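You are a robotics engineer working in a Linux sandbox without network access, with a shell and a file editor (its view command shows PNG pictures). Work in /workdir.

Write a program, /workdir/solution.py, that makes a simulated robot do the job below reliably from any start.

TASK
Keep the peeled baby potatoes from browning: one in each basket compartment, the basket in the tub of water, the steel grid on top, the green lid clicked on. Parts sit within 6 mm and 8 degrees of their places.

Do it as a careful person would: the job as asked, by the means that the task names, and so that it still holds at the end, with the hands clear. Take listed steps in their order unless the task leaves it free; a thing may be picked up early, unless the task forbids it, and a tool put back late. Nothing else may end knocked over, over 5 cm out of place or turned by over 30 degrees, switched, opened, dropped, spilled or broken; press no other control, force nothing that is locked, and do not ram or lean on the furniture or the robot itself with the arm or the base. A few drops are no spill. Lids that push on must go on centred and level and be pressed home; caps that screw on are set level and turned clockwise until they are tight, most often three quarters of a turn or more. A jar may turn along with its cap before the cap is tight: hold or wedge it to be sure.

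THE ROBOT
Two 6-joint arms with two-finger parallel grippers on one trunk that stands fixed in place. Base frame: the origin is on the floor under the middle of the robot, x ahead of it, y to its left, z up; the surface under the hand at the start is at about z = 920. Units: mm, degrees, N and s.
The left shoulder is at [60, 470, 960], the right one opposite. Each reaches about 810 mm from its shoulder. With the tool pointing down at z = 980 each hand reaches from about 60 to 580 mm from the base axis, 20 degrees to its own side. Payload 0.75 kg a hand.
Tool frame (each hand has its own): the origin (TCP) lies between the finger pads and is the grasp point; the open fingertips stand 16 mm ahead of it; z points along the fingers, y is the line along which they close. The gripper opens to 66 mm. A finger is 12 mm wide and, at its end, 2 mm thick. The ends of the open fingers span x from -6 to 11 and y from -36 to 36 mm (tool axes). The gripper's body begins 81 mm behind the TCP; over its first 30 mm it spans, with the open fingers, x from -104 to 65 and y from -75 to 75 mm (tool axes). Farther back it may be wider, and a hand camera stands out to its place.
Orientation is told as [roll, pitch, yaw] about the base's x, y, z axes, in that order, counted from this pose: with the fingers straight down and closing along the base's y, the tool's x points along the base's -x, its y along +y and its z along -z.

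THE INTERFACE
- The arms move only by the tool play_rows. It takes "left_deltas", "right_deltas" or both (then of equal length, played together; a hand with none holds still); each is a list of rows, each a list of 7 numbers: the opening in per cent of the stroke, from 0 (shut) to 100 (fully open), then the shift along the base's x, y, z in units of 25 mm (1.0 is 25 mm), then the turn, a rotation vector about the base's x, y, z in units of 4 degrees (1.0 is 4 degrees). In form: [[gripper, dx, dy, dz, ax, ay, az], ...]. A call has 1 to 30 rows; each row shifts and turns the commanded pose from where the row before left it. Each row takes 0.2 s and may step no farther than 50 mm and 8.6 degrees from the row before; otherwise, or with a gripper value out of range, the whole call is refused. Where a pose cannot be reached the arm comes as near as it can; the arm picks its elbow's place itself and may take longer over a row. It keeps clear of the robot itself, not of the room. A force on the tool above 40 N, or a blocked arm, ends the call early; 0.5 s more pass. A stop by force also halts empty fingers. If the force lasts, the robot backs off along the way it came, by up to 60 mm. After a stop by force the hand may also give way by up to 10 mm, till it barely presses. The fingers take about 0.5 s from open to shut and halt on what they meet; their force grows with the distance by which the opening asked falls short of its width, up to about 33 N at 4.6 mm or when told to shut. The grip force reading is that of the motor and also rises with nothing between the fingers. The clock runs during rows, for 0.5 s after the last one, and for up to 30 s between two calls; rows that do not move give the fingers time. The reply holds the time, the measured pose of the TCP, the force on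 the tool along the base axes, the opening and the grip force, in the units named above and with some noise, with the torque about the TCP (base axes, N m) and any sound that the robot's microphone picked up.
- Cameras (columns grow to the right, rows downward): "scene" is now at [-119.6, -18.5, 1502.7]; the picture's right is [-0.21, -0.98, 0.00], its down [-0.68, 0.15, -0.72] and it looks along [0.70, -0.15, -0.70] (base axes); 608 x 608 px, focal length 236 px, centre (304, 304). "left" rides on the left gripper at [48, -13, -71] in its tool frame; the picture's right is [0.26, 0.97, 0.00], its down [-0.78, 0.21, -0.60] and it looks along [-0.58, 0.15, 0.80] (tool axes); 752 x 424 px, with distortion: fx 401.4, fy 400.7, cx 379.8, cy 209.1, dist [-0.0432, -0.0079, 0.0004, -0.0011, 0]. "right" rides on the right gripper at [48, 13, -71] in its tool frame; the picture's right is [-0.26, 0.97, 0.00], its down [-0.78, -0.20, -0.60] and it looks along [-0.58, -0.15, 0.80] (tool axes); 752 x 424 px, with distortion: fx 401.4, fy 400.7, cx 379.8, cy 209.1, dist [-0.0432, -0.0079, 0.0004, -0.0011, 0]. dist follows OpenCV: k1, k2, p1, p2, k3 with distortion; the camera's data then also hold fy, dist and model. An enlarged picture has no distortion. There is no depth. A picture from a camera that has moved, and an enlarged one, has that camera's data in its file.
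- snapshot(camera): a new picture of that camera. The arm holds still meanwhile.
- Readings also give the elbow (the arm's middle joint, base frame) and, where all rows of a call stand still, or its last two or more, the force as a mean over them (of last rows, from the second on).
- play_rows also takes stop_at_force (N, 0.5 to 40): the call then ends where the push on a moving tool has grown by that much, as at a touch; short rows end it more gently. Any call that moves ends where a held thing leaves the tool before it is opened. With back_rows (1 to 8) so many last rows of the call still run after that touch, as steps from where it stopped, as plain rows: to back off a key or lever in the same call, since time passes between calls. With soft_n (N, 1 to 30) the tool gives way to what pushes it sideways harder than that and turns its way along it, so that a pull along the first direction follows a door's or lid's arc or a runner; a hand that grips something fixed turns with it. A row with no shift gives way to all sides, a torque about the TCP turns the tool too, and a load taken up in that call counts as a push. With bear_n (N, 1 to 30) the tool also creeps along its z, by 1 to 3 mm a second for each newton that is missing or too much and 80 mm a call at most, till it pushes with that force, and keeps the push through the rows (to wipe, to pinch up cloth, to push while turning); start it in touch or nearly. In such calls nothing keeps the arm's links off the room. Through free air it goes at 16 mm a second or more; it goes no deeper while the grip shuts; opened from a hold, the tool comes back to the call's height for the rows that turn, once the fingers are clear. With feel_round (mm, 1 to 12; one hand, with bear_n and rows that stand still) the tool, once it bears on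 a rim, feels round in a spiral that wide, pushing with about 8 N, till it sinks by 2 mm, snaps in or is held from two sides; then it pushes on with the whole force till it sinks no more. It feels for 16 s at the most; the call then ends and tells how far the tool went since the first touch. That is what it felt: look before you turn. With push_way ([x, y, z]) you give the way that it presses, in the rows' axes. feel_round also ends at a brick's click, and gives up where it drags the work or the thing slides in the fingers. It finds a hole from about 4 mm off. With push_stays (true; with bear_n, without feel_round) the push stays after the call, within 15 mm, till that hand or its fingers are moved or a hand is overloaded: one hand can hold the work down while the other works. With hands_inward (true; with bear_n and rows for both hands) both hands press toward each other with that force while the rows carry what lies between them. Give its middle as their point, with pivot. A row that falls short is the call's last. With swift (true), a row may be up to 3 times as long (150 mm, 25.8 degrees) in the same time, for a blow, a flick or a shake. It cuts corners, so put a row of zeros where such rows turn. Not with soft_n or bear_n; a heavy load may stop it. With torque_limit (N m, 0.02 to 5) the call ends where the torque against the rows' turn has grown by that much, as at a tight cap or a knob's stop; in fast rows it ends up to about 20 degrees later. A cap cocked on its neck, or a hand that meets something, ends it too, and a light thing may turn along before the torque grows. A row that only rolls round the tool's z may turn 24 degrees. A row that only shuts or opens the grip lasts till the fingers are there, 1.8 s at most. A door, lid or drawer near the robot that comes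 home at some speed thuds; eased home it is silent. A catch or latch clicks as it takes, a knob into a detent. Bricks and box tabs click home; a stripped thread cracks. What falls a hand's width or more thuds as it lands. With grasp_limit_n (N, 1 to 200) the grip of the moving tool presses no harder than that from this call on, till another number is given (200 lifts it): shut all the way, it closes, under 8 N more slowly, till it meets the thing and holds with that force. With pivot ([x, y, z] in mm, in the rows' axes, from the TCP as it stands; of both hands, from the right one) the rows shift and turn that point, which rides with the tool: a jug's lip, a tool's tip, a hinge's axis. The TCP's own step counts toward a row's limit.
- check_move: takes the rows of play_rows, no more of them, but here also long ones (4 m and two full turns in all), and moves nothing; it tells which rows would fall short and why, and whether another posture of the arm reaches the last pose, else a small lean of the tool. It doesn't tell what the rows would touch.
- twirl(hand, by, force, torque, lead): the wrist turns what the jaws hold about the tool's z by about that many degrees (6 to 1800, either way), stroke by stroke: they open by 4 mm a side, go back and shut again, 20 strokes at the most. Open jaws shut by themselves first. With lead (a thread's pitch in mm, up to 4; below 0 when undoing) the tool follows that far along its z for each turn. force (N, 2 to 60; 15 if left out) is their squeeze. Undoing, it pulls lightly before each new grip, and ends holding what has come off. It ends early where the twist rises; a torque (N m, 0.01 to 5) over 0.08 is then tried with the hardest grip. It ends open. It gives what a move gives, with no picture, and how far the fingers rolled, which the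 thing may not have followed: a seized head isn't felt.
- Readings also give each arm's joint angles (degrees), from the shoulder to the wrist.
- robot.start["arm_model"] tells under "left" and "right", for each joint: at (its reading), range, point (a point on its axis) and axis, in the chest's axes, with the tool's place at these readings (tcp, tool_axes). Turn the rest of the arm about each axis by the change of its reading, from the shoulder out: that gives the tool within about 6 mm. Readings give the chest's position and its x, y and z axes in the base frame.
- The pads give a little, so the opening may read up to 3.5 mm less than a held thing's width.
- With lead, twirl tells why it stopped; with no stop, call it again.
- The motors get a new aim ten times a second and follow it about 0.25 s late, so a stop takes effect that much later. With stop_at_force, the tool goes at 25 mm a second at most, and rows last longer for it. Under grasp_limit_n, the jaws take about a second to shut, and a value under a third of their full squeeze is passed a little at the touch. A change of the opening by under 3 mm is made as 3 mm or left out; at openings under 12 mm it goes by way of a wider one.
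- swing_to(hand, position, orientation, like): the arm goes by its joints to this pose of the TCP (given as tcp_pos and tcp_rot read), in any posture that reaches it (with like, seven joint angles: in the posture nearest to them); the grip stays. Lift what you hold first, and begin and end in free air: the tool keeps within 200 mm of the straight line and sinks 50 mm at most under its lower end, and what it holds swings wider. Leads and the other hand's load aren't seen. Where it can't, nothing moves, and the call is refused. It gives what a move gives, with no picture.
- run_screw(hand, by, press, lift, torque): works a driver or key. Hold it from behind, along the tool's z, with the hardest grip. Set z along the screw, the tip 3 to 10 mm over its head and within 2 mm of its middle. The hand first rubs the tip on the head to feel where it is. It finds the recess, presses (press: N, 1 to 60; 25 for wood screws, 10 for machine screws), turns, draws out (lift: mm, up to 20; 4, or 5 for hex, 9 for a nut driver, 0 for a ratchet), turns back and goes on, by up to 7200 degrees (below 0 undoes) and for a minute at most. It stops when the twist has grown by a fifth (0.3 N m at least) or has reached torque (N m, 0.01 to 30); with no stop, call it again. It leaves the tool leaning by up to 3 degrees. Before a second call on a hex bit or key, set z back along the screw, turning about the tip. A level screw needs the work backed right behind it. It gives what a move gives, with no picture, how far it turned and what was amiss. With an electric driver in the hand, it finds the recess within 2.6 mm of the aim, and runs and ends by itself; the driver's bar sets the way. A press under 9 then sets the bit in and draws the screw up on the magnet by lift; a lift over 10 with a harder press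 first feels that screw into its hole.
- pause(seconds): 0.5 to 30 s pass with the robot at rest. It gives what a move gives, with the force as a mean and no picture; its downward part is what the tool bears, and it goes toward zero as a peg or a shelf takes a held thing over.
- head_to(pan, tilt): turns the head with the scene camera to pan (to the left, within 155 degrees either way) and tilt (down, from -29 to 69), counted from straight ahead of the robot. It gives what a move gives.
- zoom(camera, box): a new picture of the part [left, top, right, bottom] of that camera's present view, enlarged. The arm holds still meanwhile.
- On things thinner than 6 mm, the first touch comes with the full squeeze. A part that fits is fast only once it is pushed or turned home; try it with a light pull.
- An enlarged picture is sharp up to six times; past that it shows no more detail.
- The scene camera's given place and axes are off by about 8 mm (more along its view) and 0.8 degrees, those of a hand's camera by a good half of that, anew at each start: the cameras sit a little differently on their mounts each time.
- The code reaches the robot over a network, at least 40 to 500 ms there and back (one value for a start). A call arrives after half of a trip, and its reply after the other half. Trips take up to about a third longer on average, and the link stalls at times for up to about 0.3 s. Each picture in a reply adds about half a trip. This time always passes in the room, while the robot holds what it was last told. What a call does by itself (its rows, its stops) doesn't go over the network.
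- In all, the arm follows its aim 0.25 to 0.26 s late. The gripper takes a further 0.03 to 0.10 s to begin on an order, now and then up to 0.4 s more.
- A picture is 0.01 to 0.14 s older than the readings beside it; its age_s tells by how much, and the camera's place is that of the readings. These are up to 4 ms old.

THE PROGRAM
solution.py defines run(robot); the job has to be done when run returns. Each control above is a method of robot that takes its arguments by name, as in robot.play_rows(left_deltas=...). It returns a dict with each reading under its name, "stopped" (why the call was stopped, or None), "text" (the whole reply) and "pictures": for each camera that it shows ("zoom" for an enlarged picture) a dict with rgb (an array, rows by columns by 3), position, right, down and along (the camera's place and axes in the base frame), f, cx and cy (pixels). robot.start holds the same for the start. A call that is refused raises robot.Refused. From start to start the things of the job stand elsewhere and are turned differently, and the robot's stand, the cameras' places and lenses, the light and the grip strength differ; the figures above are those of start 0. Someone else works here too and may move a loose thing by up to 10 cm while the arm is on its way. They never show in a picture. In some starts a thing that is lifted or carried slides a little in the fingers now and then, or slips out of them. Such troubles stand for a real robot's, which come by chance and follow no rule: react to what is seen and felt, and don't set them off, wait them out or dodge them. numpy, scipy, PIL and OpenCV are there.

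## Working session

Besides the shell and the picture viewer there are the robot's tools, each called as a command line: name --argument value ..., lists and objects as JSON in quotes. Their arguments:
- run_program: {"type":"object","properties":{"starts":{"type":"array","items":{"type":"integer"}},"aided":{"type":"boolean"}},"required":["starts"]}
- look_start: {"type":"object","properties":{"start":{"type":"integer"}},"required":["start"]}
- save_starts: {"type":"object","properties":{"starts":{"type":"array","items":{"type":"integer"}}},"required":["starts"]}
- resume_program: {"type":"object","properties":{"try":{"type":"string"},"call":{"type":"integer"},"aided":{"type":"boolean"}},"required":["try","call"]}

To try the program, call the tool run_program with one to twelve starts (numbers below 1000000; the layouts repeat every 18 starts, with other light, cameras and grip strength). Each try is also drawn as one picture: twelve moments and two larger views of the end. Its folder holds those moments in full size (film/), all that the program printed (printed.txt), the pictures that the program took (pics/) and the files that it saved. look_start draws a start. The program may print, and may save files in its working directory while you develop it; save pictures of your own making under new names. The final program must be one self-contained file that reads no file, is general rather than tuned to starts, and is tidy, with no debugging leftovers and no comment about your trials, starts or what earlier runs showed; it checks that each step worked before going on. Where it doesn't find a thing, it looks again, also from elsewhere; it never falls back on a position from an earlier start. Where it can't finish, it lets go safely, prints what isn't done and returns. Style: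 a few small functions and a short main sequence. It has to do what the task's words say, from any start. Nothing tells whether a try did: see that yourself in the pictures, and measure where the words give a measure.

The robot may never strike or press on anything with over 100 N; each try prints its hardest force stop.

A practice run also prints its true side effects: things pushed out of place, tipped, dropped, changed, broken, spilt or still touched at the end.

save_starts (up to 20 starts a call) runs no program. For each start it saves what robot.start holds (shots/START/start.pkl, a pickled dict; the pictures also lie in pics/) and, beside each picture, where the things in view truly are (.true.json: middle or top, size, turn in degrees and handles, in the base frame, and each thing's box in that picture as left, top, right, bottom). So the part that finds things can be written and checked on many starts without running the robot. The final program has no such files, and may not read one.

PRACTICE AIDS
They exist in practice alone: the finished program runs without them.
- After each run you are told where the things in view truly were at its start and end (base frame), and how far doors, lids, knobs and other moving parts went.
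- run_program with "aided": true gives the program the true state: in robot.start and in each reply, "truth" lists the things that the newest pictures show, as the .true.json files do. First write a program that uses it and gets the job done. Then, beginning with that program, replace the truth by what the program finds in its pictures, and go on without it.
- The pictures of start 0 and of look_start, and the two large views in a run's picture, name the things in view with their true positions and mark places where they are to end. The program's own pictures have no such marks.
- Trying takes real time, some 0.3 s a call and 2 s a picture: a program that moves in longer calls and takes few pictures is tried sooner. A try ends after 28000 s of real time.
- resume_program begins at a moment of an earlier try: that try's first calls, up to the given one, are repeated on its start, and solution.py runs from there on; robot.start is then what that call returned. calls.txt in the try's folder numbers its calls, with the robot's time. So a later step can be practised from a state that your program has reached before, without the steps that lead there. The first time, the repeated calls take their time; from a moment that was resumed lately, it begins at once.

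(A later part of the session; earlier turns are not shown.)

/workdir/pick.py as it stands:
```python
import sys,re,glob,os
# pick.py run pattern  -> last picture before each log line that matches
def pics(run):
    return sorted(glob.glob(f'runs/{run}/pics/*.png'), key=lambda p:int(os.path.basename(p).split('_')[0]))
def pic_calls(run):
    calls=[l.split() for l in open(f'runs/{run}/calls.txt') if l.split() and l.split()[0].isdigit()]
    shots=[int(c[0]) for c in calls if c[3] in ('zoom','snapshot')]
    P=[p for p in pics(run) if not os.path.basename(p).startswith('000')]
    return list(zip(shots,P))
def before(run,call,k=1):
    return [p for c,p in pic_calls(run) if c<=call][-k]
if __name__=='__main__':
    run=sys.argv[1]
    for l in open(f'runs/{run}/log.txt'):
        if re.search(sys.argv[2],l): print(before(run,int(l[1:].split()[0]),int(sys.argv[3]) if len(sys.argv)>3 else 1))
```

View /workdir/tmp/m.png

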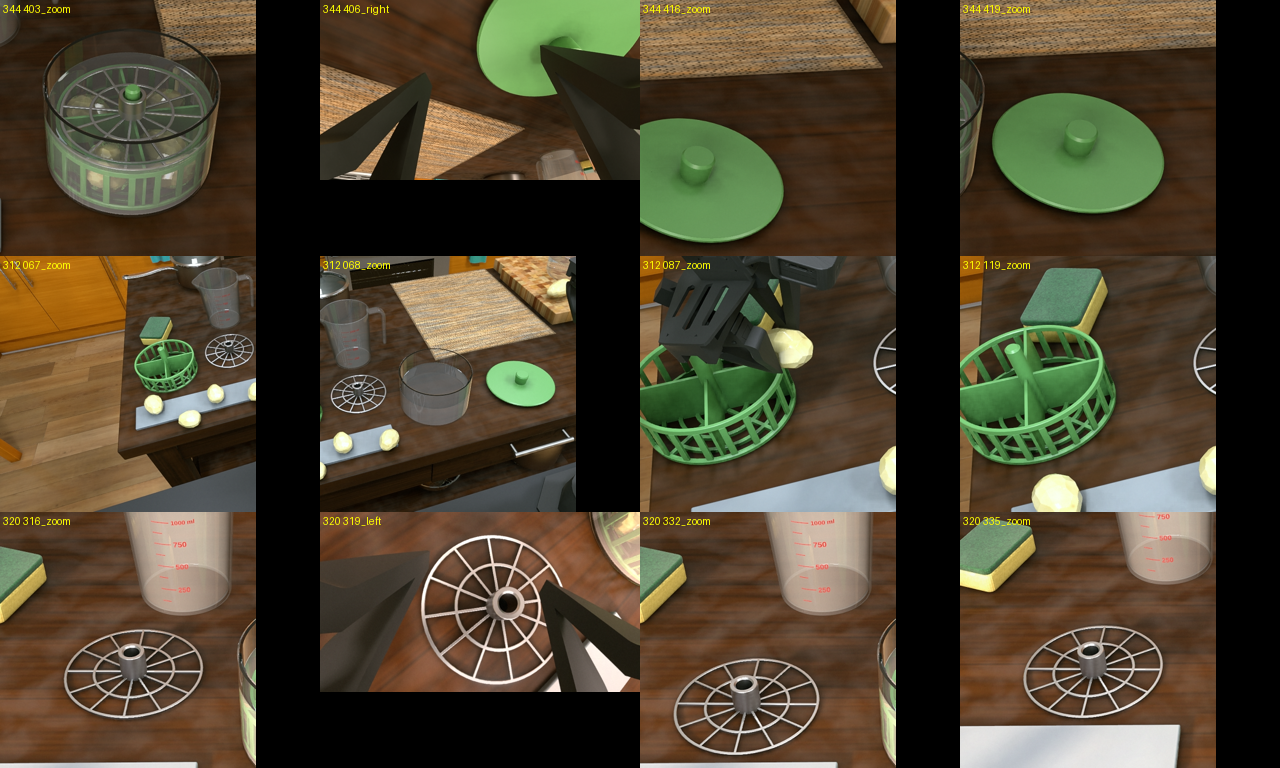

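run_program --starts '[500,501,502,503,504,505,506,507,508,509,510,511]'

```text
start 500: the program ran to its end; ended at 608 s after 404 calls; force stops 0; side effects: none; picture: runs/027_start500/film.png
truly, at the start (base frame, mm): soaking basket middle [567.0, 322.0, 963.0], turned -89.0 degrees; baby potato middle [445.0, 364.0, 945.0], turned 82.0 degrees; baby potato middle [440.0, 249.0, 945.0], turned -176.0 degrees; baby potato middle [422.0, 192.0, 945.0], turned 180.0 degrees; baby potato middle [428.0, 85.0, 945.0], turned -72.0 degrees; steel sinker grid middle [585.0, 154.0, 934.0], turned -91.0 degrees; soaking tub lid middle [461.0, -268.0, 938.0], turned -135.0 degrees; narrow prep board middle [422.0, 230.0, 924.0], turned -90.0 degrees; glass soaking tub middle [495.0, -40.0, 970.0], turned -90.0 degrees
truly, at the end (base frame, mm): steel sinker grid middle [497.0, -41.0, 990.0], turned -103.0 degrees; soaking tub lid middle [495.0, -40.0, 1032.0], turned -133.0 degrees; narrow prep board middle [422.0, 230.0, 924.0], turned -90.0 degrees
truly, parts that move: cloth drawer slides from 0 (shut) to 350 (open) mm: 0 at the start, 0 to 0 on the way, 0 at the end
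Done: the potatoes are under water, under the grid and the lid.

start 501: the program ran to its end; ended at 702 s after 484 calls; force stops 0; side effects: none; picture: runs/027_start501/film.png
truly, at the start (base frame, mm): soaking basket middle [455.0, 215.0, 963.0], turned -90.0 degrees; baby potato middle [343.0, 264.0, 945.0], turned 0.0 degrees; baby potato middle [321.0, 168.0, 945.0], turned 7.0 degrees; baby potato middle [277.0, 82.0, 940.0], turned -138.0 degrees; baby potato middle [345.0, -12.0, 945.0], turned -107.0 degrees; steel sinker grid middle [455.0, 42.0, 934.0], turned -90.0 degrees; soaking tub lid middle [395.0, -397.0, 938.0], turned 92.0 degrees; narrow prep board middle [322.0, 130.0, 924.0], turned -90.0 degrees; glass soaking tub middle [395.0, -140.0, 970.0], turned -90.0 degrees; measuring jug middle [630.0, 0.0, 992.0], turned -90.0 degrees; sponge middle [620.0, 220.0, 936.0]
truly, at the end (base frame, mm): steel sinker grid middle [398.0, -140.0, 990.0], turned -90.0 degrees; soaking tub lid middle [395.0, -140.0, 1031.0], turned 93.0 degrees; cloth drawer middle [459.0, -400.0, 781.0], slid to 0.0 (shut 0.0, open 350.0); glass soaking tub middle [395.0, -140.0, 970.0], turned -90.0 degrees; narrow prep board middle [322.0, 130.0, 924.0], turned -90.0 degrees
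truly, parts that move: cloth drawer slides from 0 (shut) to 350 (open) mm: 0 at the start, 0 to 0 on the way, 0 at the end
Starting the step anew: the lid is not where it was.
Done: the potatoes are under water, under the grid and the lid.

start 502: the program ran to its end; ended at 595 s after 440 calls; force stops 0; side effects: none; picture: runs/027_start502/film.png
truly, at the start (base frame, mm): soaking basket middle [513.0, 272.0, 963.0], turned -93.0 degrees; baby potato middle [380.0, 292.0, 945.0], turned -10.0 degrees; baby potato middle [374.0, 202.0, 945.0], turned -18.0 degrees; baby potato middle [369.0, 142.0, 945.0], turned 176.0 degrees; baby potato middle [346.0, 82.0, 945.0], turned -83.0 degrees; steel sinker grid middle [499.0, 91.0, 934.0], turned -91.0 degrees; soaking tub lid middle [464.0, -370.0, 938.0], turned 57.0 degrees; glass soaking tub middle [445.0, -90.0, 970.0], turned -90.0 degrees; narrow prep board middle [372.0, 180.0, 924.0], turned -94.0 degrees
truly, at the end (base frame, mm): steel sinker grid middle [445.0, -90.0, 990.0], turned -70.0 degrees; soaking tub lid middle [445.0, -90.0, 1032.0], turned 57.0 degrees; narrow prep board middle [372.0, 180.0, 924.0], turned -94.0 degrees
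truly, parts that move: cloth drawer slides from 0 (shut) to 350 (open) mm: 0 at the start, 0 to 0 on the way, 0 at the end
Done: the potatoes are under water, under the grid and the lid.

start 503: the program ran to its end; ended at 684 s after 468 calls; force stops 0; side effects: none; picture: runs/027_start503/film.png
truly, at the start (base frame, mm): soaking basket middle [471.0, 319.0, 963.0], turned -90.0 degrees; baby potato middle [314.0, 331.0, 945.0], turned -1.0 degrees; baby potato middle [320.0, 257.0, 945.0], turned 12.0 degrees; baby potato middle [282.0, 151.0, 938.0], turned -35.0 degrees; steel sinker grid middle [477.0, 154.0, 934.0], turned -87.0 degrees; soaking tub lid middle [421.0, -284.0, 938.0], turned -58.0 degrees; narrow prep board middle [324.0, 220.0, 924.0], turned -85.0 degrees; glass soaking tub middle [395.0, -40.0, 970.0], turned -90.0 degrees; measuring jug middle [630.0, 100.0, 992.0], turned -90.0 degrees; sponge middle [620.0, 320.0, 936.0]; peeled potato middle [690.0, -581.0, 982.0], turned -71.0 degrees; cloth drawer middle [459.0, -300.0, 781.0], slid to 0.0 (shut 0.0, open 350.0)
truly, at the end (base frame, mm): steel sinker grid middle [395.0, -40.0, 990.0], turned -88.0 degrees; soaking tub lid middle [394.0, -40.0, 1032.0], turned -58.0 degrees; narrow prep board middle [324.0, 220.0, 924.0], turned -85.0 degrees; peeled potato middle [690.0, -581.0, 982.0], turned -71.0 degrees; sponge middle [620.0, 320.0, 936.0]
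truly, parts that move: cloth drawer slides from 0 (shut) to 350 (open) mm: 0 at the start, 0 to 0 on the way, 0 at the end
Done: the potatoes are under water, under the grid and the lid.

start 504: the program ran to its end; ended at 691 s after 439 calls; force stops 0; side effects: none; picture: runs/027_start504/film.png
truly, at the start (base frame, mm): soaking basket middle [471.0, 162.0, 963.0], turned -87.0 degrees; baby potato middle [316.0, 170.0, 945.0], turned -4.0 degrees; baby potato middle [337.0, 79.0, 945.0], turned -172.0 degrees; baby potato middle [321.0, 20.0, 945.0], turned -178.0 degrees; baby potato middle [277.0, -45.0, 940.0], turned -156.0 degrees; steel sinker grid middle [464.0, -13.0, 934.0], turned -99.0 degrees; soaking tub lid middle [442.0, -501.0, 938.0], turned 83.0 degrees; glass soaking tub middle [395.0, -190.0, 970.0], turned -90.0 degrees; narrow prep board middle [319.0, 58.0, 924.0], turned -88.0 degrees; measuring jug middle [630.0, -50.0, 992.0], turned -90.0 degrees
truly, at the end (base frame, mm): soaking basket middle [395.0, -189.0, 969.0], turned -86.0 degrees; baby potato middle [425.0, -159.0, 947.0], turned 47.0 degrees; baby potato middle [425.0, -220.0, 946.0], turned -55.0 degrees; baby potato middle [370.0, -227.0, 946.0], turned -132.0 degrees; steel sinker grid middle [396.0, -188.0, 990.0], turned -102.0 degrees; soaking tub lid middle [395.0, -190.0, 1032.0], turned 83.0 degrees; glass soaking tub middle [395.0, -190.0, 970.0], turned -90.0 degrees; cloth drawer middle [459.0, -450.0, 781.0], slid to 0.0 (shut 0.0, open 350.0)
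truly, parts that move: cloth drawer slides from 0 (shut) to 350 (open) mm: 0 at the start, 0 to 0 on the way, 0 at the end
Done: the potatoes are under water, under the grid and the lid.

start 505: the program ran to its end; ended at 793 s after 515 calls; force stops 0; side effects: none; picture: runs/027_start505/film.png
truly, at the start (base frame, mm): soaking basket middle [455.0, 115.0, 963.0], turned -90.0 degrees; baby potato middle [296.0, 148.0, 945.0], turned -96.0 degrees; baby potato middle [278.0, -283.0, 936.0], turned -90.0 degrees; baby potato middle [326.0, -13.0, 945.0], turned -175.0 degrees; steel sinker grid middle [478.0, -50.0, 934.0], turned -95.0 degrees; soaking tub lid middle [407.0, -460.0, 938.0], turned -106.0 degrees; glass soaking tub middle [395.0, -240.0, 970.0], turned -90.0 degrees; cloth drawer middle [459.0, -500.0, 781.0], slid to 0.0 (shut 0.0, open 350.0)
truly, at the end (base frame, mm): soaking basket middle [397.0, -242.0, 969.0], turned -90.0 degrees; baby potato middle [434.0, -217.0, 946.0], turned 44.0 degrees; baby potato middle [370.0, -280.0, 946.0], turned -137.0 degrees; baby potato middle [430.0, -272.0, 946.0], turned -50.0 degrees; steel sinker grid middle [397.0, -242.0, 990.0], turned -95.0 degrees; soaking tub lid middle [395.0, -240.0, 1031.0], turned -106.0 degrees; glass soaking tub middle [395.0, -240.0, 970.0], turned -90.0 degrees; cloth drawer middle [459.0, -500.0, 781.0], slid to 0.0 (shut 0.0, open 350.0)
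truly, parts that move: cloth drawer slides from 0 (shut) to 350 (open) mm: 0 at the start, 0 to 0 on the way, 0 at the end
Done: the potatoes are under water, under the grid and the lid.

start 506: the program ran to its end; ended at 852 s after 471 calls; force stops 0; side effects: none; picture: runs/027_start506/film.png
truly, at the start (base frame, mm): soaking basket middle [496.0, 252.0, 963.0], turned 94.0 degrees; baby potato middle [372.0, 292.0, 945.0], turned -6.0 degrees; baby potato middle [321.0, 228.0, 936.0], turned 50.0 degrees; baby potato middle [372.0, 142.0, 945.0], turned 180.0 degrees; baby potato middle [347.0, 45.0, 945.0], turned 113.0 degrees; steel sinker grid middle [490.0, 87.0, 934.0], turned -87.0 degrees; soaking tub lid middle [465.0, -354.0, 938.0], turned 35.0 degrees; glass soaking tub middle [445.0, -90.0, 970.0], turned -90.0 degrees; narrow prep board middle [372.0, 180.0, 924.0], turned -90.0 degrees
truly, at the end (base frame, mm): steel sinker grid middle [444.0, -90.0, 990.0], turned -71.0 degrees; soaking tub lid middle [445.0, -90.0, 1032.0], turned 35.0 degrees; narrow prep board middle [372.0, 180.0, 924.0], turned -90.0 degrees
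truly, parts that move: cloth drawer slides from 0 (shut) to 350 (open) mm: 0 at the start, 0 to 0 on the way, 0 at the end
Starting the step anew: the left arm stopped: stopped in row 4 (left hand): the held thing left the tool; the commanded pose is now the measured one.
Done: the potatoes are under water, under the grid and the lid.

start 507: the program ran to its end; ended at 605 s after 389 calls; force stops 0; side effects: none; picture: runs/027_start507/film.png
truly, at the start (base frame, mm): soaking basket middle [523.0, 265.0, 963.0], turned -89.0 degrees; baby potato middle [375.0, 307.0, 945.0], turned -8.0 degrees; baby potato middle [315.0, 227.0, 936.0], turned 64.0 degrees; baby potato middle [320.0, 113.0, 937.0], turned -80.0 degrees; baby potato middle [344.0, 48.0, 945.0], turned -4.0 degrees; steel sinker grid middle [512.0, 89.0, 934.0], turned -92.0 degrees; soaking tub lid middle [449.0, -315.0, 938.0], turned -109.0 degrees; narrow prep board middle [371.0, 195.0, 924.0], turned -92.0 degrees; glass soaking tub middle [445.0, -90.0, 970.0], turned -90.0 degrees; cloth drawer middle [509.0, -350.0, 781.0], slid to 0.0 (shut 0.0, open 350.0)
truly, at the end (base frame, mm): steel sinker grid middle [444.0, -90.0, 990.0], turned -92.0 degrees; soaking tub lid middle [445.0, -90.0, 1031.0], turned -111.0 degrees; narrow prep board middle [371.0, 195.0, 924.0], turned -92.0 degrees
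truly, parts that move: cloth drawer slides from 0 (shut) to 350 (open) mm: 0 at the start, 0 to 0 on the way, 0 at the end
Done: the potatoes are under water, under the grid and the lid.

start 508: the program ran to its end; ended at 798 s after 487 calls; force stops 0; side effects: none; picture: runs/027_start508/film.png
truly, at the start (base frame, mm): soaking basket middle [557.0, 339.0, 963.0], turned -101.0 degrees; baby potato middle [368.0, 330.0, 939.0], turned -90.0 degrees; baby potato middle [413.0, 250.0, 945.0], turned 8.0 degrees; baby potato middle [416.0, 174.0, 945.0], turned -179.0 degrees; baby potato middle [541.0, -183.0, 936.0], turned -39.0 degrees; steel sinker grid middle [563.0, 140.0, 934.0], turned -83.0 degrees; soaking tub lid middle [512.0, -370.0, 938.0], turned 19.0 degrees; narrow prep board middle [414.0, 212.0, 924.0], turned -89.0 degrees; glass soaking tub middle [495.0, -40.0, 970.0], turned -90.0 degrees
truly, at the end (base frame, mm): steel sinker grid middle [496.0, -40.0, 990.0], turned -100.0 degrees; soaking tub lid middle [495.0, -40.0, 1031.0], turned 22.0 degrees; narrow prep board middle [414.0, 212.0, 924.0], turned -89.0 degrees
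truly, parts that move: cloth drawer slides from 0 (shut) to 350 (open) mm: 0 at the start, 0 to 0 on the way, 0 at the end
Done: the potatoes are under water, under the grid and the lid.

start 509: the program ran to its end; ended at 592 s after 388 calls; force stops 0; side effects: none; picture: runs/027_start509/film.png
truly, at the start (base frame, mm): soaking basket middle [507.0, 364.0, 963.0], turned -96.0 degrees; baby potato middle [362.0, 247.0, 945.0], turned 0.0 degrees; baby potato middle [349.0, 353.0, 945.0], turned -29.0 degrees; baby potato middle [332.0, 27.0, 936.0], turned -88.0 degrees; baby potato middle [358.0, 140.0, 945.0], turned -19.0 degrees; steel sinker grid middle [513.0, 181.0, 934.0], turned 91.0 degrees; soaking tub lid middle [431.0, -234.0, 938.0], turned 139.0 degrees; narrow prep board middle [361.0, 268.0, 924.0], turned -91.0 degrees; glass soaking tub middle [445.0, 10.0, 970.0], turned -90.0 degrees; measuring jug middle [680.0, 150.0, 992.0], turned -90.0 degrees
truly, at the end (base frame, mm): steel sinker grid middle [446.0, 10.0, 990.0], turned 90.0 degrees; soaking tub lid middle [445.0, 10.0, 1031.0], turned 139.0 degrees; narrow prep board middle [361.0, 268.0, 924.0], turned -91.0 degrees
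truly, parts that move: cloth drawer slides from 0 (shut) to 350 (open) mm: 0 at the start, 0 to 0 on the way, 0 at the end
Starting the step anew: the grid is not where it was.
Done: the potatoes are under water, under the grid and the lid.

start 510: the program ran to its end; ended at 594 s after 412 calls; force stops 0; side effects: none; picture: runs/027_start510/film.png
truly, at the start (base frame, mm): soaking basket middle [454.0, 96.0, 963.0], turned -89.0 degrees; baby potato middle [333.0, 134.0, 945.0], turned 14.0 degrees; baby potato middle [275.0, 61.0, 937.0], turned -109.0 degrees; baby potato middle [322.0, -8.0, 945.0], turned 180.0 degrees; baby potato middle [297.0, -101.0, 945.0], turned -43.0 degrees; steel sinker grid middle [483.0, -71.0, 934.0], turned -89.0 degrees; soaking tub lid middle [384.0, -469.0, 938.0], turned -79.0 degrees; glass soaking tub middle [395.0, -240.0, 970.0], turned -90.0 degrees; narrow prep board middle [322.0, 30.0, 924.0], turned -90.0 degrees; measuring jug middle [630.0, -100.0, 992.0], turned -90.0 degrees
truly, at the end (base frame, mm): soaking basket middle [396.0, -241.0, 969.0], turned -92.0 degrees; baby potato middle [367.0, -278.0, 948.0], turned 51.0 degrees; baby potato middle [431.0, -213.0, 947.0], turned 44.0 degrees; baby potato middle [371.0, -213.0, 947.0], turned -55.0 degrees; baby potato middle [426.0, -271.0, 947.0], turned -64.0 degrees; steel sinker grid middle [397.0, -241.0, 990.0], turned -90.0 degrees; soaking tub lid middle [395.0, -240.0, 1031.0], turned -79.0 degrees; glass soaking tub middle [395.0, -240.0, 970.0], turned -90.0 degrees; cloth drawer middle [459.0, -500.0, 781.0], slid to 0.0 (shut 0.0, open 350.0)
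truly, parts that move: cloth drawer slides from 0 (shut) to 350 (open) mm: 0 at the start, 0 to 0 on the way, 0 at the end
Done: the potatoes are under water, under the grid and the lid.

start 511: the program ran to its end; ended at 587 s after 398 calls; force stops 0; side effects: none; picture: runs/027_start511/film.png
truly, at the start (base frame, mm): soaking basket middle [494.0, 264.0, 963.0], turned -92.0 degrees; baby potato middle [372.0, 292.0, 945.0], turned -6.0 degrees; baby potato middle [349.0, 205.0, 945.0], turned 4.0 degrees; baby potato middle [384.0, 118.0, 945.0], turned -91.0 degrees; baby potato middle [347.0, 36.0, 945.0], turned -68.0 degrees; steel sinker grid middle [500.0, 89.0, 934.0], turned -90.0 degrees; soaking tub lid middle [472.0, -310.0, 938.0], turned 66.0 degrees; narrow prep board middle [372.0, 180.0, 924.0], turned -90.0 degrees; glass soaking tub middle [445.0, -90.0, 970.0], turned -90.0 degrees
truly, at the end (base frame, mm): steel sinker grid middle [443.0, -89.0, 990.0], turned -121.0 degrees; soaking tub lid middle [445.0, -90.0, 1031.0], turned 64.0 degrees; narrow prep board middle [372.0, 180.0, 924.0], turned -90.0 degrees
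truly, parts that move: cloth drawer slides from 0 (shut) to 350 (open) mm: 0 at the start, 0 to 0 on the way, 0 at the end
Starting the step anew: the left arm stopped: stopped in row 4 (left hand): the held thing left the tool; the commanded pose is now the measured one.
Done: the potatoes are under water, under the grid and the lid.
```

```bash
cd /workdir && python3 check.py tmp/x.png runs/027_*
```

```text
(no output)
```

View /workdir/tmp/x.png

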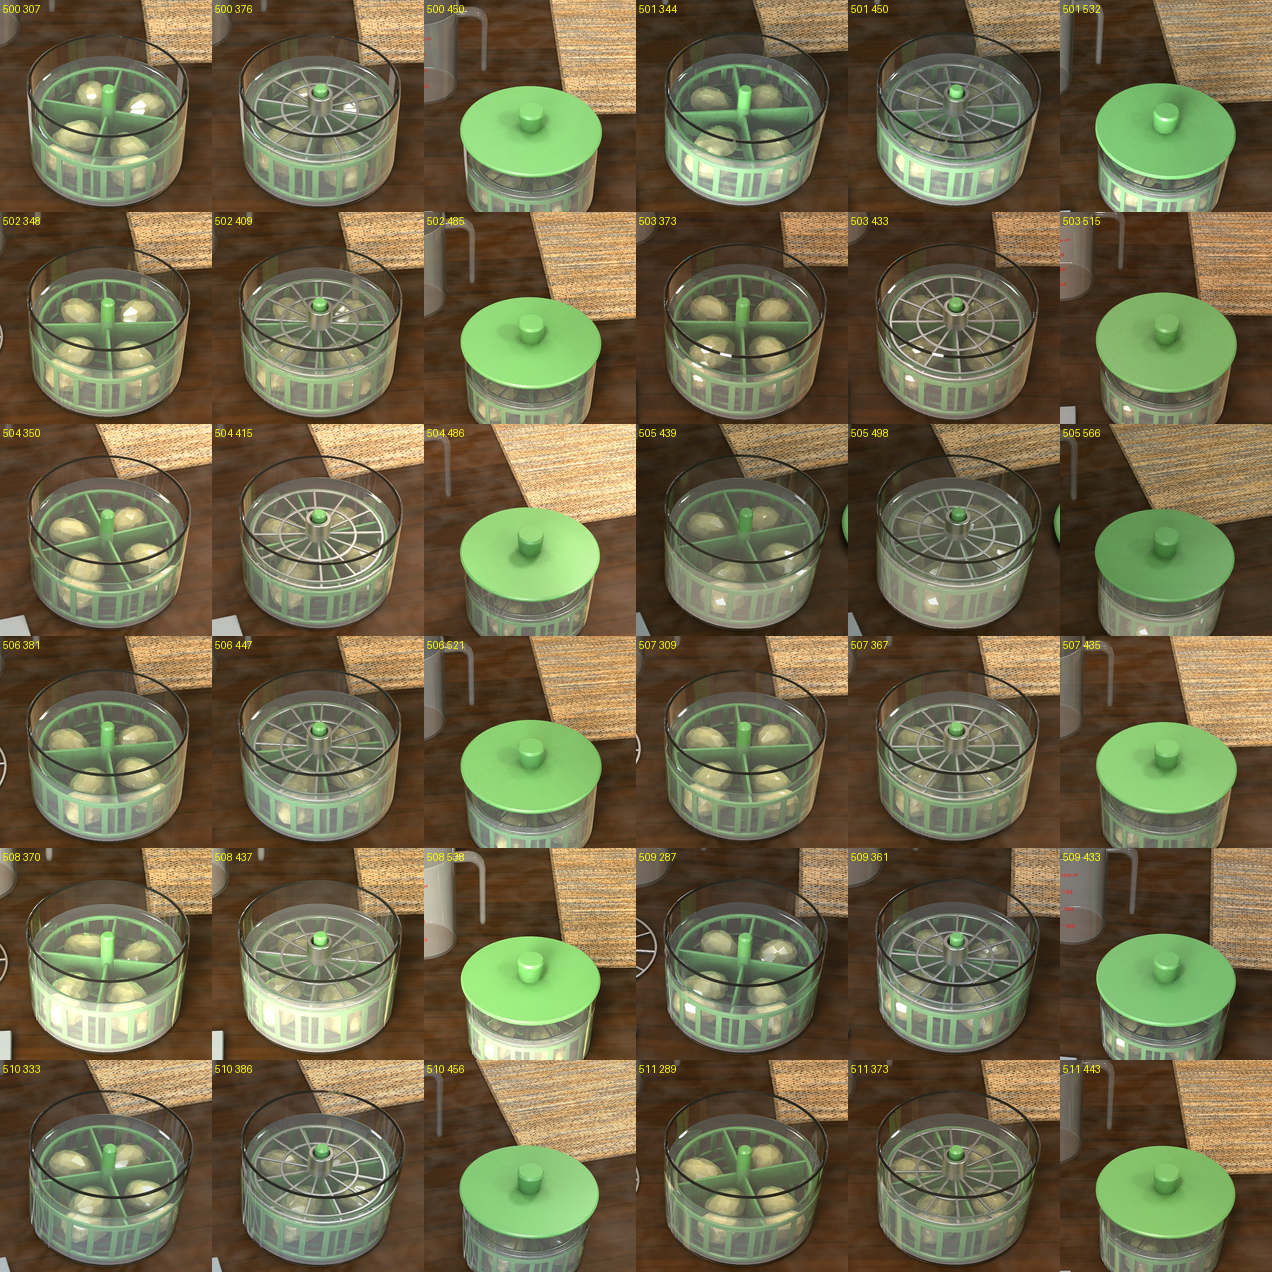

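run_program --starts '[512,513,514,515,516,517,250003,333341,480010,561245,777770,901237]'

```text
start 512: the program ran to its end; ended at 581 s after 374 calls; force stops 0; side effects: none; picture: runs/028_start512/film.png
truly, at the start (base frame, mm): soaking basket middle [455.0, 315.0, 963.0], turned -90.0 degrees; baby potato middle [318.0, 340.0, 945.0], turned -4.0 degrees; baby potato middle [325.0, 281.0, 945.0], turned -13.0 degrees; baby potato middle [323.0, 190.0, 945.0], turned -178.0 degrees; baby potato middle [281.0, 122.0, 939.0], turned -105.0 degrees; steel sinker grid middle [480.0, 137.0, 934.0], turned -91.0 degrees; soaking tub lid middle [421.0, -309.0, 938.0], turned -105.0 degrees; narrow prep board middle [322.0, 228.0, 924.0], turned -88.0 degrees; glass soaking tub middle [395.0, -40.0, 970.0], turned -90.0 degrees; measuring jug middle [630.0, 100.0, 992.0], turned -90.0 degrees; sponge middle [620.0, 320.0, 936.0]; cloth drawer middle [459.0, -300.0, 781.0], slid to 0.0 (shut 0.0, open 350.0); peeled potato middle [690.0, -581.0, 982.0], turned -71.0 degrees
truly, at the end (base frame, mm): steel sinker grid middle [393.0, -40.0, 990.0], turned -92.0 degrees; soaking tub lid middle [395.0, -40.0, 1031.0], turned -105.0 degrees; narrow prep board middle [322.0, 228.0, 924.0], turned -88.0 degrees; sponge middle [620.0, 320.0, 936.0]; peeled potato middle [690.0, -581.0, 982.0], turned -71.0 degrees
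truly, parts that move: cloth drawer slides from 0 (shut) to 350 (open) mm: 0 at the start, 0 to 0 on the way, 0 at the end
Done: the potatoes are under water, under the grid and the lid.

start 513: the program ran to its end; ended at 622 s after 434 calls; force stops 0; side effects: none; picture: runs/028_start513/film.png
truly, at the start (base frame, mm): soaking basket middle [497.0, 265.0, 963.0], turned -88.0 degrees; baby potato middle [332.0, 291.0, 941.0], turned -14.0 degrees; baby potato middle [347.0, 202.0, 945.0], turned -146.0 degrees; baby potato middle [323.0, 133.0, 938.0], turned -27.0 degrees; baby potato middle [366.0, 50.0, 945.0], turned -53.0 degrees; steel sinker grid middle [496.0, 82.0, 934.0], turned -91.0 degrees; soaking tub lid middle [462.0, -385.0, 938.0], turned -39.0 degrees; narrow prep board middle [372.0, 180.0, 924.0], turned -90.0 degrees; glass soaking tub middle [445.0, -90.0, 970.0], turned -90.0 degrees
truly, at the end (base frame, mm): steel sinker grid middle [444.0, -91.0, 990.0], turned -106.0 degrees; soaking tub lid middle [445.0, -90.0, 1032.0], turned -38.0 degrees; narrow prep board middle [373.0, 177.0, 924.0], turned -90.0 degrees
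truly, parts that move: cloth drawer slides from 0 (shut) to 350 (open) mm: 0 at the start, 0 to 0 on the way, 0 at the end
Done: the potatoes are under water, under the grid and the lid.

start 514: the program ran to its end; ended at 611 s after 423 calls; force stops 0; side effects: none; picture: runs/028_start514/film.png
truly, at the start (base frame, mm): soaking basket middle [505.0, 265.0, 963.0], turned -90.0 degrees; baby potato middle [372.0, 292.0, 945.0], turned -6.0 degrees; baby potato middle [390.0, 214.0, 945.0], turned 7.0 degrees; baby potato middle [327.0, 120.0, 938.0], turned -116.0 degrees; baby potato middle [390.0, 41.0, 945.0], turned -111.0 degrees; steel sinker grid middle [521.0, 104.0, 934.0], turned -89.0 degrees; soaking tub lid middle [474.0, -375.0, 938.0], turned -160.0 degrees; glass soaking tub middle [445.0, -90.0, 970.0], turned -90.0 degrees; narrow prep board middle [372.0, 180.0, 924.0], turned -90.0 degrees
truly, at the end (base frame, mm): steel sinker grid middle [444.0, -86.0, 990.0], turned -106.0 degrees; soaking tub lid middle [444.0, -89.0, 1031.0], turned -160.0 degrees; narrow prep board middle [367.0, 183.0, 924.0], turned -91.0 degrees
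truly, parts that move: cloth drawer slides from 0 (shut) to 350 (open) mm: 0 at the start, 0 to 0 on the way, 0 at the end
Starting the step anew: the left arm stopped: stopped in row 4 (left hand): the held thing left the tool; the commanded pose is now the measured one.
Done: the potatoes are under water, under the grid and the lid.

start 515: the program ran to its end; ended at 637 s after 431 calls; force stops 0; side effects: none; picture: runs/028_start515/film.png
truly, at the start (base frame, mm): soaking basket middle [520.0, 127.0, 963.0], turned -92.0 degrees; baby potato middle [354.0, 164.0, 945.0], turned -156.0 degrees; baby potato middle [365.0, 77.0, 945.0], turned 42.0 degrees; baby potato middle [382.0, 2.0, 945.0], turned 78.0 degrees; baby potato middle [335.0, -85.0, 945.0], turned -28.0 degrees; steel sinker grid middle [505.0, -58.0, 934.0], turned -90.0 degrees; soaking tub lid middle [421.0, -482.0, 938.0], turned -3.0 degrees; glass soaking tub middle [445.0, -240.0, 970.0], turned -90.0 degrees; narrow prep board middle [358.0, 33.0, 924.0], turned -89.0 degrees
truly, at the end (base frame, mm): soaking basket middle [444.0, -239.0, 969.0], turned -92.0 degrees; baby potato middle [480.0, -215.0, 946.0], turned 36.0 degrees; baby potato middle [412.0, -269.0, 947.0], turned 67.0 degrees; baby potato middle [470.0, -270.0, 947.0], turned -46.0 degrees; steel sinker grid middle [444.0, -240.0, 990.0], turned -90.0 degrees; soaking tub lid middle [445.0, -240.0, 1031.0], turned -3.0 degrees; glass soaking tub middle [445.0, -240.0, 970.0], turned -90.0 degrees; cloth drawer middle [509.0, -500.0, 781.0], slid to 0.0 (shut 0.0, open 350.0)
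truly, parts that move: cloth drawer slides from 0 (shut) to 350 (open) mm: 0 at the start, 0 to 0 on the way, 0 at the end
Done: the potatoes are under water, under the grid and the lid.

start 516: the program ran to its end; ended at 826 s after 502 calls; force stops 0; side effects: none; picture: runs/028_start516/film.png
truly, at the start (base frame, mm): soaking basket middle [562.0, 258.0, 963.0], turned -85.0 degrees; baby potato middle [377.0, 270.0, 939.0], turned -54.0 degrees; baby potato middle [369.0, 202.0, 936.0], turned 104.0 degrees; baby potato middle [426.0, 143.0, 945.0], turned 179.0 degrees; baby potato middle [437.0, 43.0, 945.0], turned 91.0 degrees; steel sinker grid middle [550.0, 85.0, 934.0], turned -88.0 degrees; soaking tub lid middle [531.0, -403.0, 938.0], turned -171.0 degrees; glass soaking tub middle [495.0, -90.0, 970.0], turned -90.0 degrees; narrow prep board middle [426.0, 181.0, 924.0], turned -91.0 degrees
truly, at the end (base frame, mm): steel sinker grid middle [494.0, -90.0, 990.0], turned -86.0 degrees; soaking tub lid middle [495.0, -90.0, 1031.0], turned -171.0 degrees; narrow prep board middle [426.0, 181.0, 924.0], turned -90.0 degrees
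truly, parts that move: cloth drawer slides from 0 (shut) to 350 (open) mm: 0 at the start, 0 to 0 on the way, 0 at the end
Starting the step anew: the left arm stopped: stopped in row 4 (left hand): the held thing left the tool; the commanded pose is now the measured one.
Done: the potatoes are under water, under the grid and the lid.

start 517: the program ran to its end; ended at 761 s after 422 calls; force stops 0; side effects: none; picture: runs/028_start517/film.png
truly, at the start (base frame, mm): soaking basket middle [503.0, 267.0, 963.0], turned -92.0 degrees; baby potato middle [357.0, 310.0, 945.0], turned -5.0 degrees; baby potato middle [358.0, 236.0, 945.0], turned 8.0 degrees; baby potato middle [360.0, 160.0, 945.0], turned -179.0 degrees; baby potato middle [360.0, 88.0, 945.0], turned -11.0 degrees; steel sinker grid middle [510.0, 97.0, 934.0], turned -87.0 degrees; soaking tub lid middle [460.0, -424.0, 938.0], turned -41.0 degrees; narrow prep board middle [359.0, 198.0, 924.0], turned -89.0 degrees; glass soaking tub middle [445.0, -90.0, 970.0], turned -90.0 degrees
truly, at the end (base frame, mm): steel sinker grid middle [446.0, -91.0, 990.0], turned -70.0 degrees; soaking tub lid middle [445.0, -90.0, 1032.0], turned -40.0 degrees; narrow prep board middle [359.0, 198.0, 924.0], turned -89.0 degrees
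truly, parts that move: cloth drawer slides from 0 (shut) to 350 (open) mm: 0 at the start, 0 to 0 on the way, 0 at the end
Done: the potatoes are under water, under the grid and the lid.

start 250003: the program ran to its end; ended at 653 s after 459 calls; force stops 0; side effects: none; picture: runs/028_start250003/film.png
truly, at the start (base frame, mm): soaking basket middle [455.0, 115.0, 963.0], turned -90.0 degrees; baby potato middle [297.0, 148.0, 945.0], turned -96.0 degrees; baby potato middle [278.0, -283.0, 936.0], turned -90.0 degrees; baby potato middle [326.0, -13.0, 945.0], turned -175.0 degrees; steel sinker grid middle [478.0, -50.0, 934.0], turned -95.0 degrees; soaking tub lid middle [406.0, -460.0, 938.0], turned -106.0 degrees; glass soaking tub middle [395.0, -240.0, 970.0], turned -90.0 degrees
truly, at the end (base frame, mm): soaking basket middle [397.0, -241.0, 969.0], turned -91.0 degrees; baby potato middle [432.0, -216.0, 946.0], turned 51.0 degrees; baby potato middle [371.0, -274.0, 946.0], turned -112.0 degrees; baby potato middle [423.0, -278.0, 946.0], turned 120.0 degrees; steel sinker grid middle [398.0, -241.0, 990.0], turned -96.0 degrees; soaking tub lid middle [395.0, -240.0, 1032.0], turned -106.0 degrees; glass soaking tub middle [395.0, -240.0, 970.0], turned -90.0 degrees; cloth drawer middle [459.0, -500.0, 781.0], slid to 0.0 (shut 0.0, open 350.0)
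truly, parts that move: cloth drawer slides from 0 (shut) to 350 (open) mm: 0 at the start, 0 to 0 on the way, 0 at the end
Done: the potatoes are under water, under the grid and the lid.

start 333341: the program ran to its end; ended at 654 s after 470 calls; force stops 0; side effects: none; picture: runs/028_start333341/film.png
truly, at the start (base frame, mm): soaking basket middle [471.0, 319.0, 963.0], turned -90.0 degrees; baby potato middle [314.0, 331.0, 945.0], turned -1.0 degrees; baby potato middle [320.0, 257.0, 945.0], turned 12.0 degrees; baby potato middle [282.0, 151.0, 938.0], turned -35.0 degrees; steel sinker grid middle [477.0, 154.0, 934.0], turned -87.0 degrees; soaking tub lid middle [421.0, -284.0, 938.0], turned -58.0 degrees; narrow prep board middle [324.0, 220.0, 924.0], turned -85.0 degrees; glass soaking tub middle [395.0, -40.0, 970.0], turned -90.0 degrees; measuring jug middle [630.0, 100.0, 992.0], turned -90.0 degrees; sponge middle [620.0, 320.0, 936.0]; peeled potato middle [690.0, -581.0, 982.0], turned -71.0 degrees; cloth drawer middle [459.0, -300.0, 781.0], slid to 0.0 (shut 0.0, open 350.0)
truly, at the end (base frame, mm): steel sinker grid middle [394.0, -41.0, 990.0], turned -100.0 degrees; soaking tub lid middle [394.0, -40.0, 1031.0], turned -59.0 degrees; narrow prep board middle [324.0, 220.0, 924.0], turned -85.0 degrees; peeled potato middle [690.0, -581.0, 982.0], turned -71.0 degrees; sponge middle [620.0, 320.0, 936.0]
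truly, parts that move: cloth drawer slides from 0 (shut) to 350 (open) mm: 0 at the start, 0 to 0 on the way, 0 at the end
Starting the step anew: the left hand closed to 0 mm, not on 26 mm.
Done: the potatoes are under water, under the grid and the lid.

start 480010: the program ran to its end; ended at 645 s after 450 calls; force stops 0; side effects: none; picture: runs/028_start480010/film.png
truly, at the start (base frame, mm): soaking basket middle [557.0, 339.0, 963.0], turned -101.0 degrees; baby potato middle [368.0, 330.0, 939.0], turned -90.0 degrees; baby potato middle [413.0, 250.0, 945.0], turned 8.0 degrees; baby potato middle [416.0, 174.0, 945.0], turned -179.0 degrees; baby potato middle [541.0, -183.0, 936.0], turned -39.0 degrees; steel sinker grid middle [563.0, 140.0, 934.0], turned -83.0 degrees; soaking tub lid middle [512.0, -370.0, 938.0], turned 19.0 degrees; glass soaking tub middle [495.0, -40.0, 970.0], turned -90.0 degrees; narrow prep board middle [414.0, 212.0, 924.0], turned -89.0 degrees
truly, at the end (base frame, mm): steel sinker grid middle [495.0, -41.0, 990.0], turned -98.0 degrees; soaking tub lid middle [495.0, -40.0, 1032.0], turned 19.0 degrees; narrow prep board middle [414.0, 212.0, 924.0], turned -89.0 degrees
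truly, parts that move: cloth drawer slides from 0 (shut) to 350 (open) mm: 0 at the start, 0 to 0 on the way, 0 at the end
Done: the potatoes are under water, under the grid and the lid.

start 561245: the program ran to its end; ended at 531 s after 379 calls; force stops 0; side effects: none; picture: runs/028_start561245/film.png
truly, at the start (base frame, mm): soaking basket middle [507.0, 364.0, 963.0], turned -96.0 degrees; baby potato middle [362.0, 247.0, 945.0], turned 0.0 degrees; baby potato middle [349.0, 353.0, 945.0], turned -29.0 degrees; baby potato middle [332.0, 27.0, 936.0], turned -88.0 degrees; baby potato middle [358.0, 140.0, 945.0], turned -19.0 degrees; steel sinker grid middle [513.0, 181.0, 934.0], turned 91.0 degrees; soaking tub lid middle [431.0, -234.0, 938.0], turned 139.0 degrees; narrow prep board middle [361.0, 268.0, 924.0], turned -91.0 degrees; glass soaking tub middle [445.0, 10.0, 970.0], turned -90.0 degrees; measuring jug middle [680.0, 150.0, 992.0], turned -90.0 degrees; sponge middle [670.0, 370.0, 936.0]
truly, at the end (base frame, mm): steel sinker grid middle [446.0, 10.0, 990.0], turned 93.0 degrees; soaking tub lid middle [445.0, 10.0, 1032.0], turned 138.0 degrees; narrow prep board middle [361.0, 268.0, 924.0], turned -91.0 degrees
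truly, parts that move: cloth drawer slides from 0 (shut) to 350 (open) mm: 0 at the start, 0 to 0 on the way, 0 at the end
Done: the potatoes are under water, under the grid and the lid.

start 777770: the program ran to its end; ended at 678 s after 421 calls; force stops 0; side effects: none; picture: runs/028_start777770/film.png
truly, at the start (base frame, mm): soaking basket middle [455.0, 315.0, 963.0], turned -90.0 degrees; baby potato middle [318.0, 340.0, 945.0], turned -4.0 degrees; baby potato middle [325.0, 281.0, 945.0], turned -13.0 degrees; baby potato middle [323.0, 190.0, 945.0], turned -178.0 degrees; baby potato middle [281.0, 122.0, 939.0], turned -105.0 degrees; steel sinker grid middle [480.0, 137.0, 934.0], turned -91.0 degrees; soaking tub lid middle [421.0, -309.0, 938.0], turned -105.0 degrees; narrow prep board middle [322.0, 228.0, 924.0], turned -88.0 degrees; glass soaking tub middle [395.0, -40.0, 970.0], turned -90.0 degrees; measuring jug middle [630.0, 100.0, 992.0], turned -90.0 degrees; sponge middle [620.0, 320.0, 936.0]
truly, at the end (base frame, mm): steel sinker grid middle [396.0, -40.0, 990.0], turned -91.0 degrees; soaking tub lid middle [395.0, -40.0, 1031.0], turned -105.0 degrees; narrow prep board middle [322.0, 228.0, 924.0], turned -88.0 degrees; peeled potato middle [690.0, -581.0, 982.0], turned -71.0 degrees; sponge middle [620.0, 320.0, 936.0]
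truly, parts that move: cloth drawer slides from 0 (shut) to 350 (open) mm: 0 at the start, 0 to 0 on the way, 0 at the end
Starting the step anew: the left arm stopped: stopped in row 4 (left hand): the held thing left the tool; the commanded pose is now the measured one.
Done: the potatoes are under water, under the grid and the lid.

start 901237: the program ran to its end; ended at 688 s after 428 calls; force stops 0; side effects: none; picture: runs/028_start901237/film.png
truly, at the start (base frame, mm): soaking basket middle [503.0, 267.0, 963.0], turned -92.0 degrees; baby potato middle [357.0, 310.0, 945.0], turned -5.0 degrees; baby potato middle [358.0, 236.0, 945.0], turned 8.0 degrees; baby potato middle [360.0, 160.0, 945.0], turned -179.0 degrees; baby potato middle [360.0, 88.0, 945.0], turned -11.0 degrees; steel sinker grid middle [510.0, 97.0, 934.0], turned -87.0 degrees; soaking tub lid middle [460.0, -424.0, 938.0], turned -41.0 degrees; glass soaking tub middle [445.0, -90.0, 970.0], turned -90.0 degrees; narrow prep board middle [359.0, 198.0, 924.0], turned -89.0 degrees
truly, at the end (base frame, mm): steel sinker grid middle [445.0, -90.0, 990.0], turned -68.0 degrees; soaking tub lid middle [445.0, -90.0, 1031.0], turned -41.0 degrees; narrow prep board middle [359.0, 198.0, 924.0], turned -89.0 degrees
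truly, parts that move: cloth drawer slides from 0 (shut) to 350 (open) mm: 0 at the start, 0 to 0 on the way, 0 at the end
Done: the potatoes are under water, under the grid and the lid.
```

```bash
cd /workdir && ls runs | tail -20 && python3 lint.py; wc -l solution.py; python3 check.py tmp/x.png runs/028_* | tail -30
```

```text
027_start504
027_start505
027_start506
027_start507
027_start508
027_start509
027_start510
027_start511
028_start250003
028_start333341
028_start480010
028_start512
028_start513
028_start514
028_start515
028_start516
028_start517
028_start561245
028_start777770
028_start901237
long band_offsets 24
unused def run
1319 lines
1319 solution.py
```

```bash
cd /workdir && for d in runs/028_*; do echo "== $d"; cat $d/printed.txt | head -40; done
```

```text
== runs/028_start250003
Done: the potatoes are under water, under the grid and the lid.
== runs/028_start333341
Starting the step anew: the left hand closed to 0 mm, not on 26 mm.
Done: the potatoes are under water, under the grid and the lid.
== runs/028_start480010
Done: the potatoes are under water, under the grid and the lid.
== runs/028_start512
Done: the potatoes are under water, under the grid and the lid.
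== runs/028_start513
Done: the potatoes are under water, under the grid and the lid.
== runs/028_start514
Starting the step anew: the left arm stopped: stopped in row 4 (left hand): the held thing left the tool; the commanded pose is now the measured one.
Done: the potatoes are under water, under the grid and the lid.
== runs/028_start515
Done: the potatoes are under water, under the grid and the lid.
== runs/028_start516
Starting the step anew: the left arm stopped: stopped in row 4 (left hand): the held thing left the tool; the commanded pose is now the measured one.
Done: the potatoes are under water, under the grid and the lid.
== runs/028_start517
Done: the potatoes are under water, under the grid and the lid.
== runs/028_start561245
Done: the potatoes are under water, under the grid and the lid.
== runs/028_start777770
Starting the step anew: the left arm stopped: stopped in row 4 (left hand): the held thing left the tool; the commanded pose is now the measured one.
Done: the potatoes are under water, under the grid and the lid.
== runs/028_start901237
Done: the potatoes are under water, under the grid and the lid.
```

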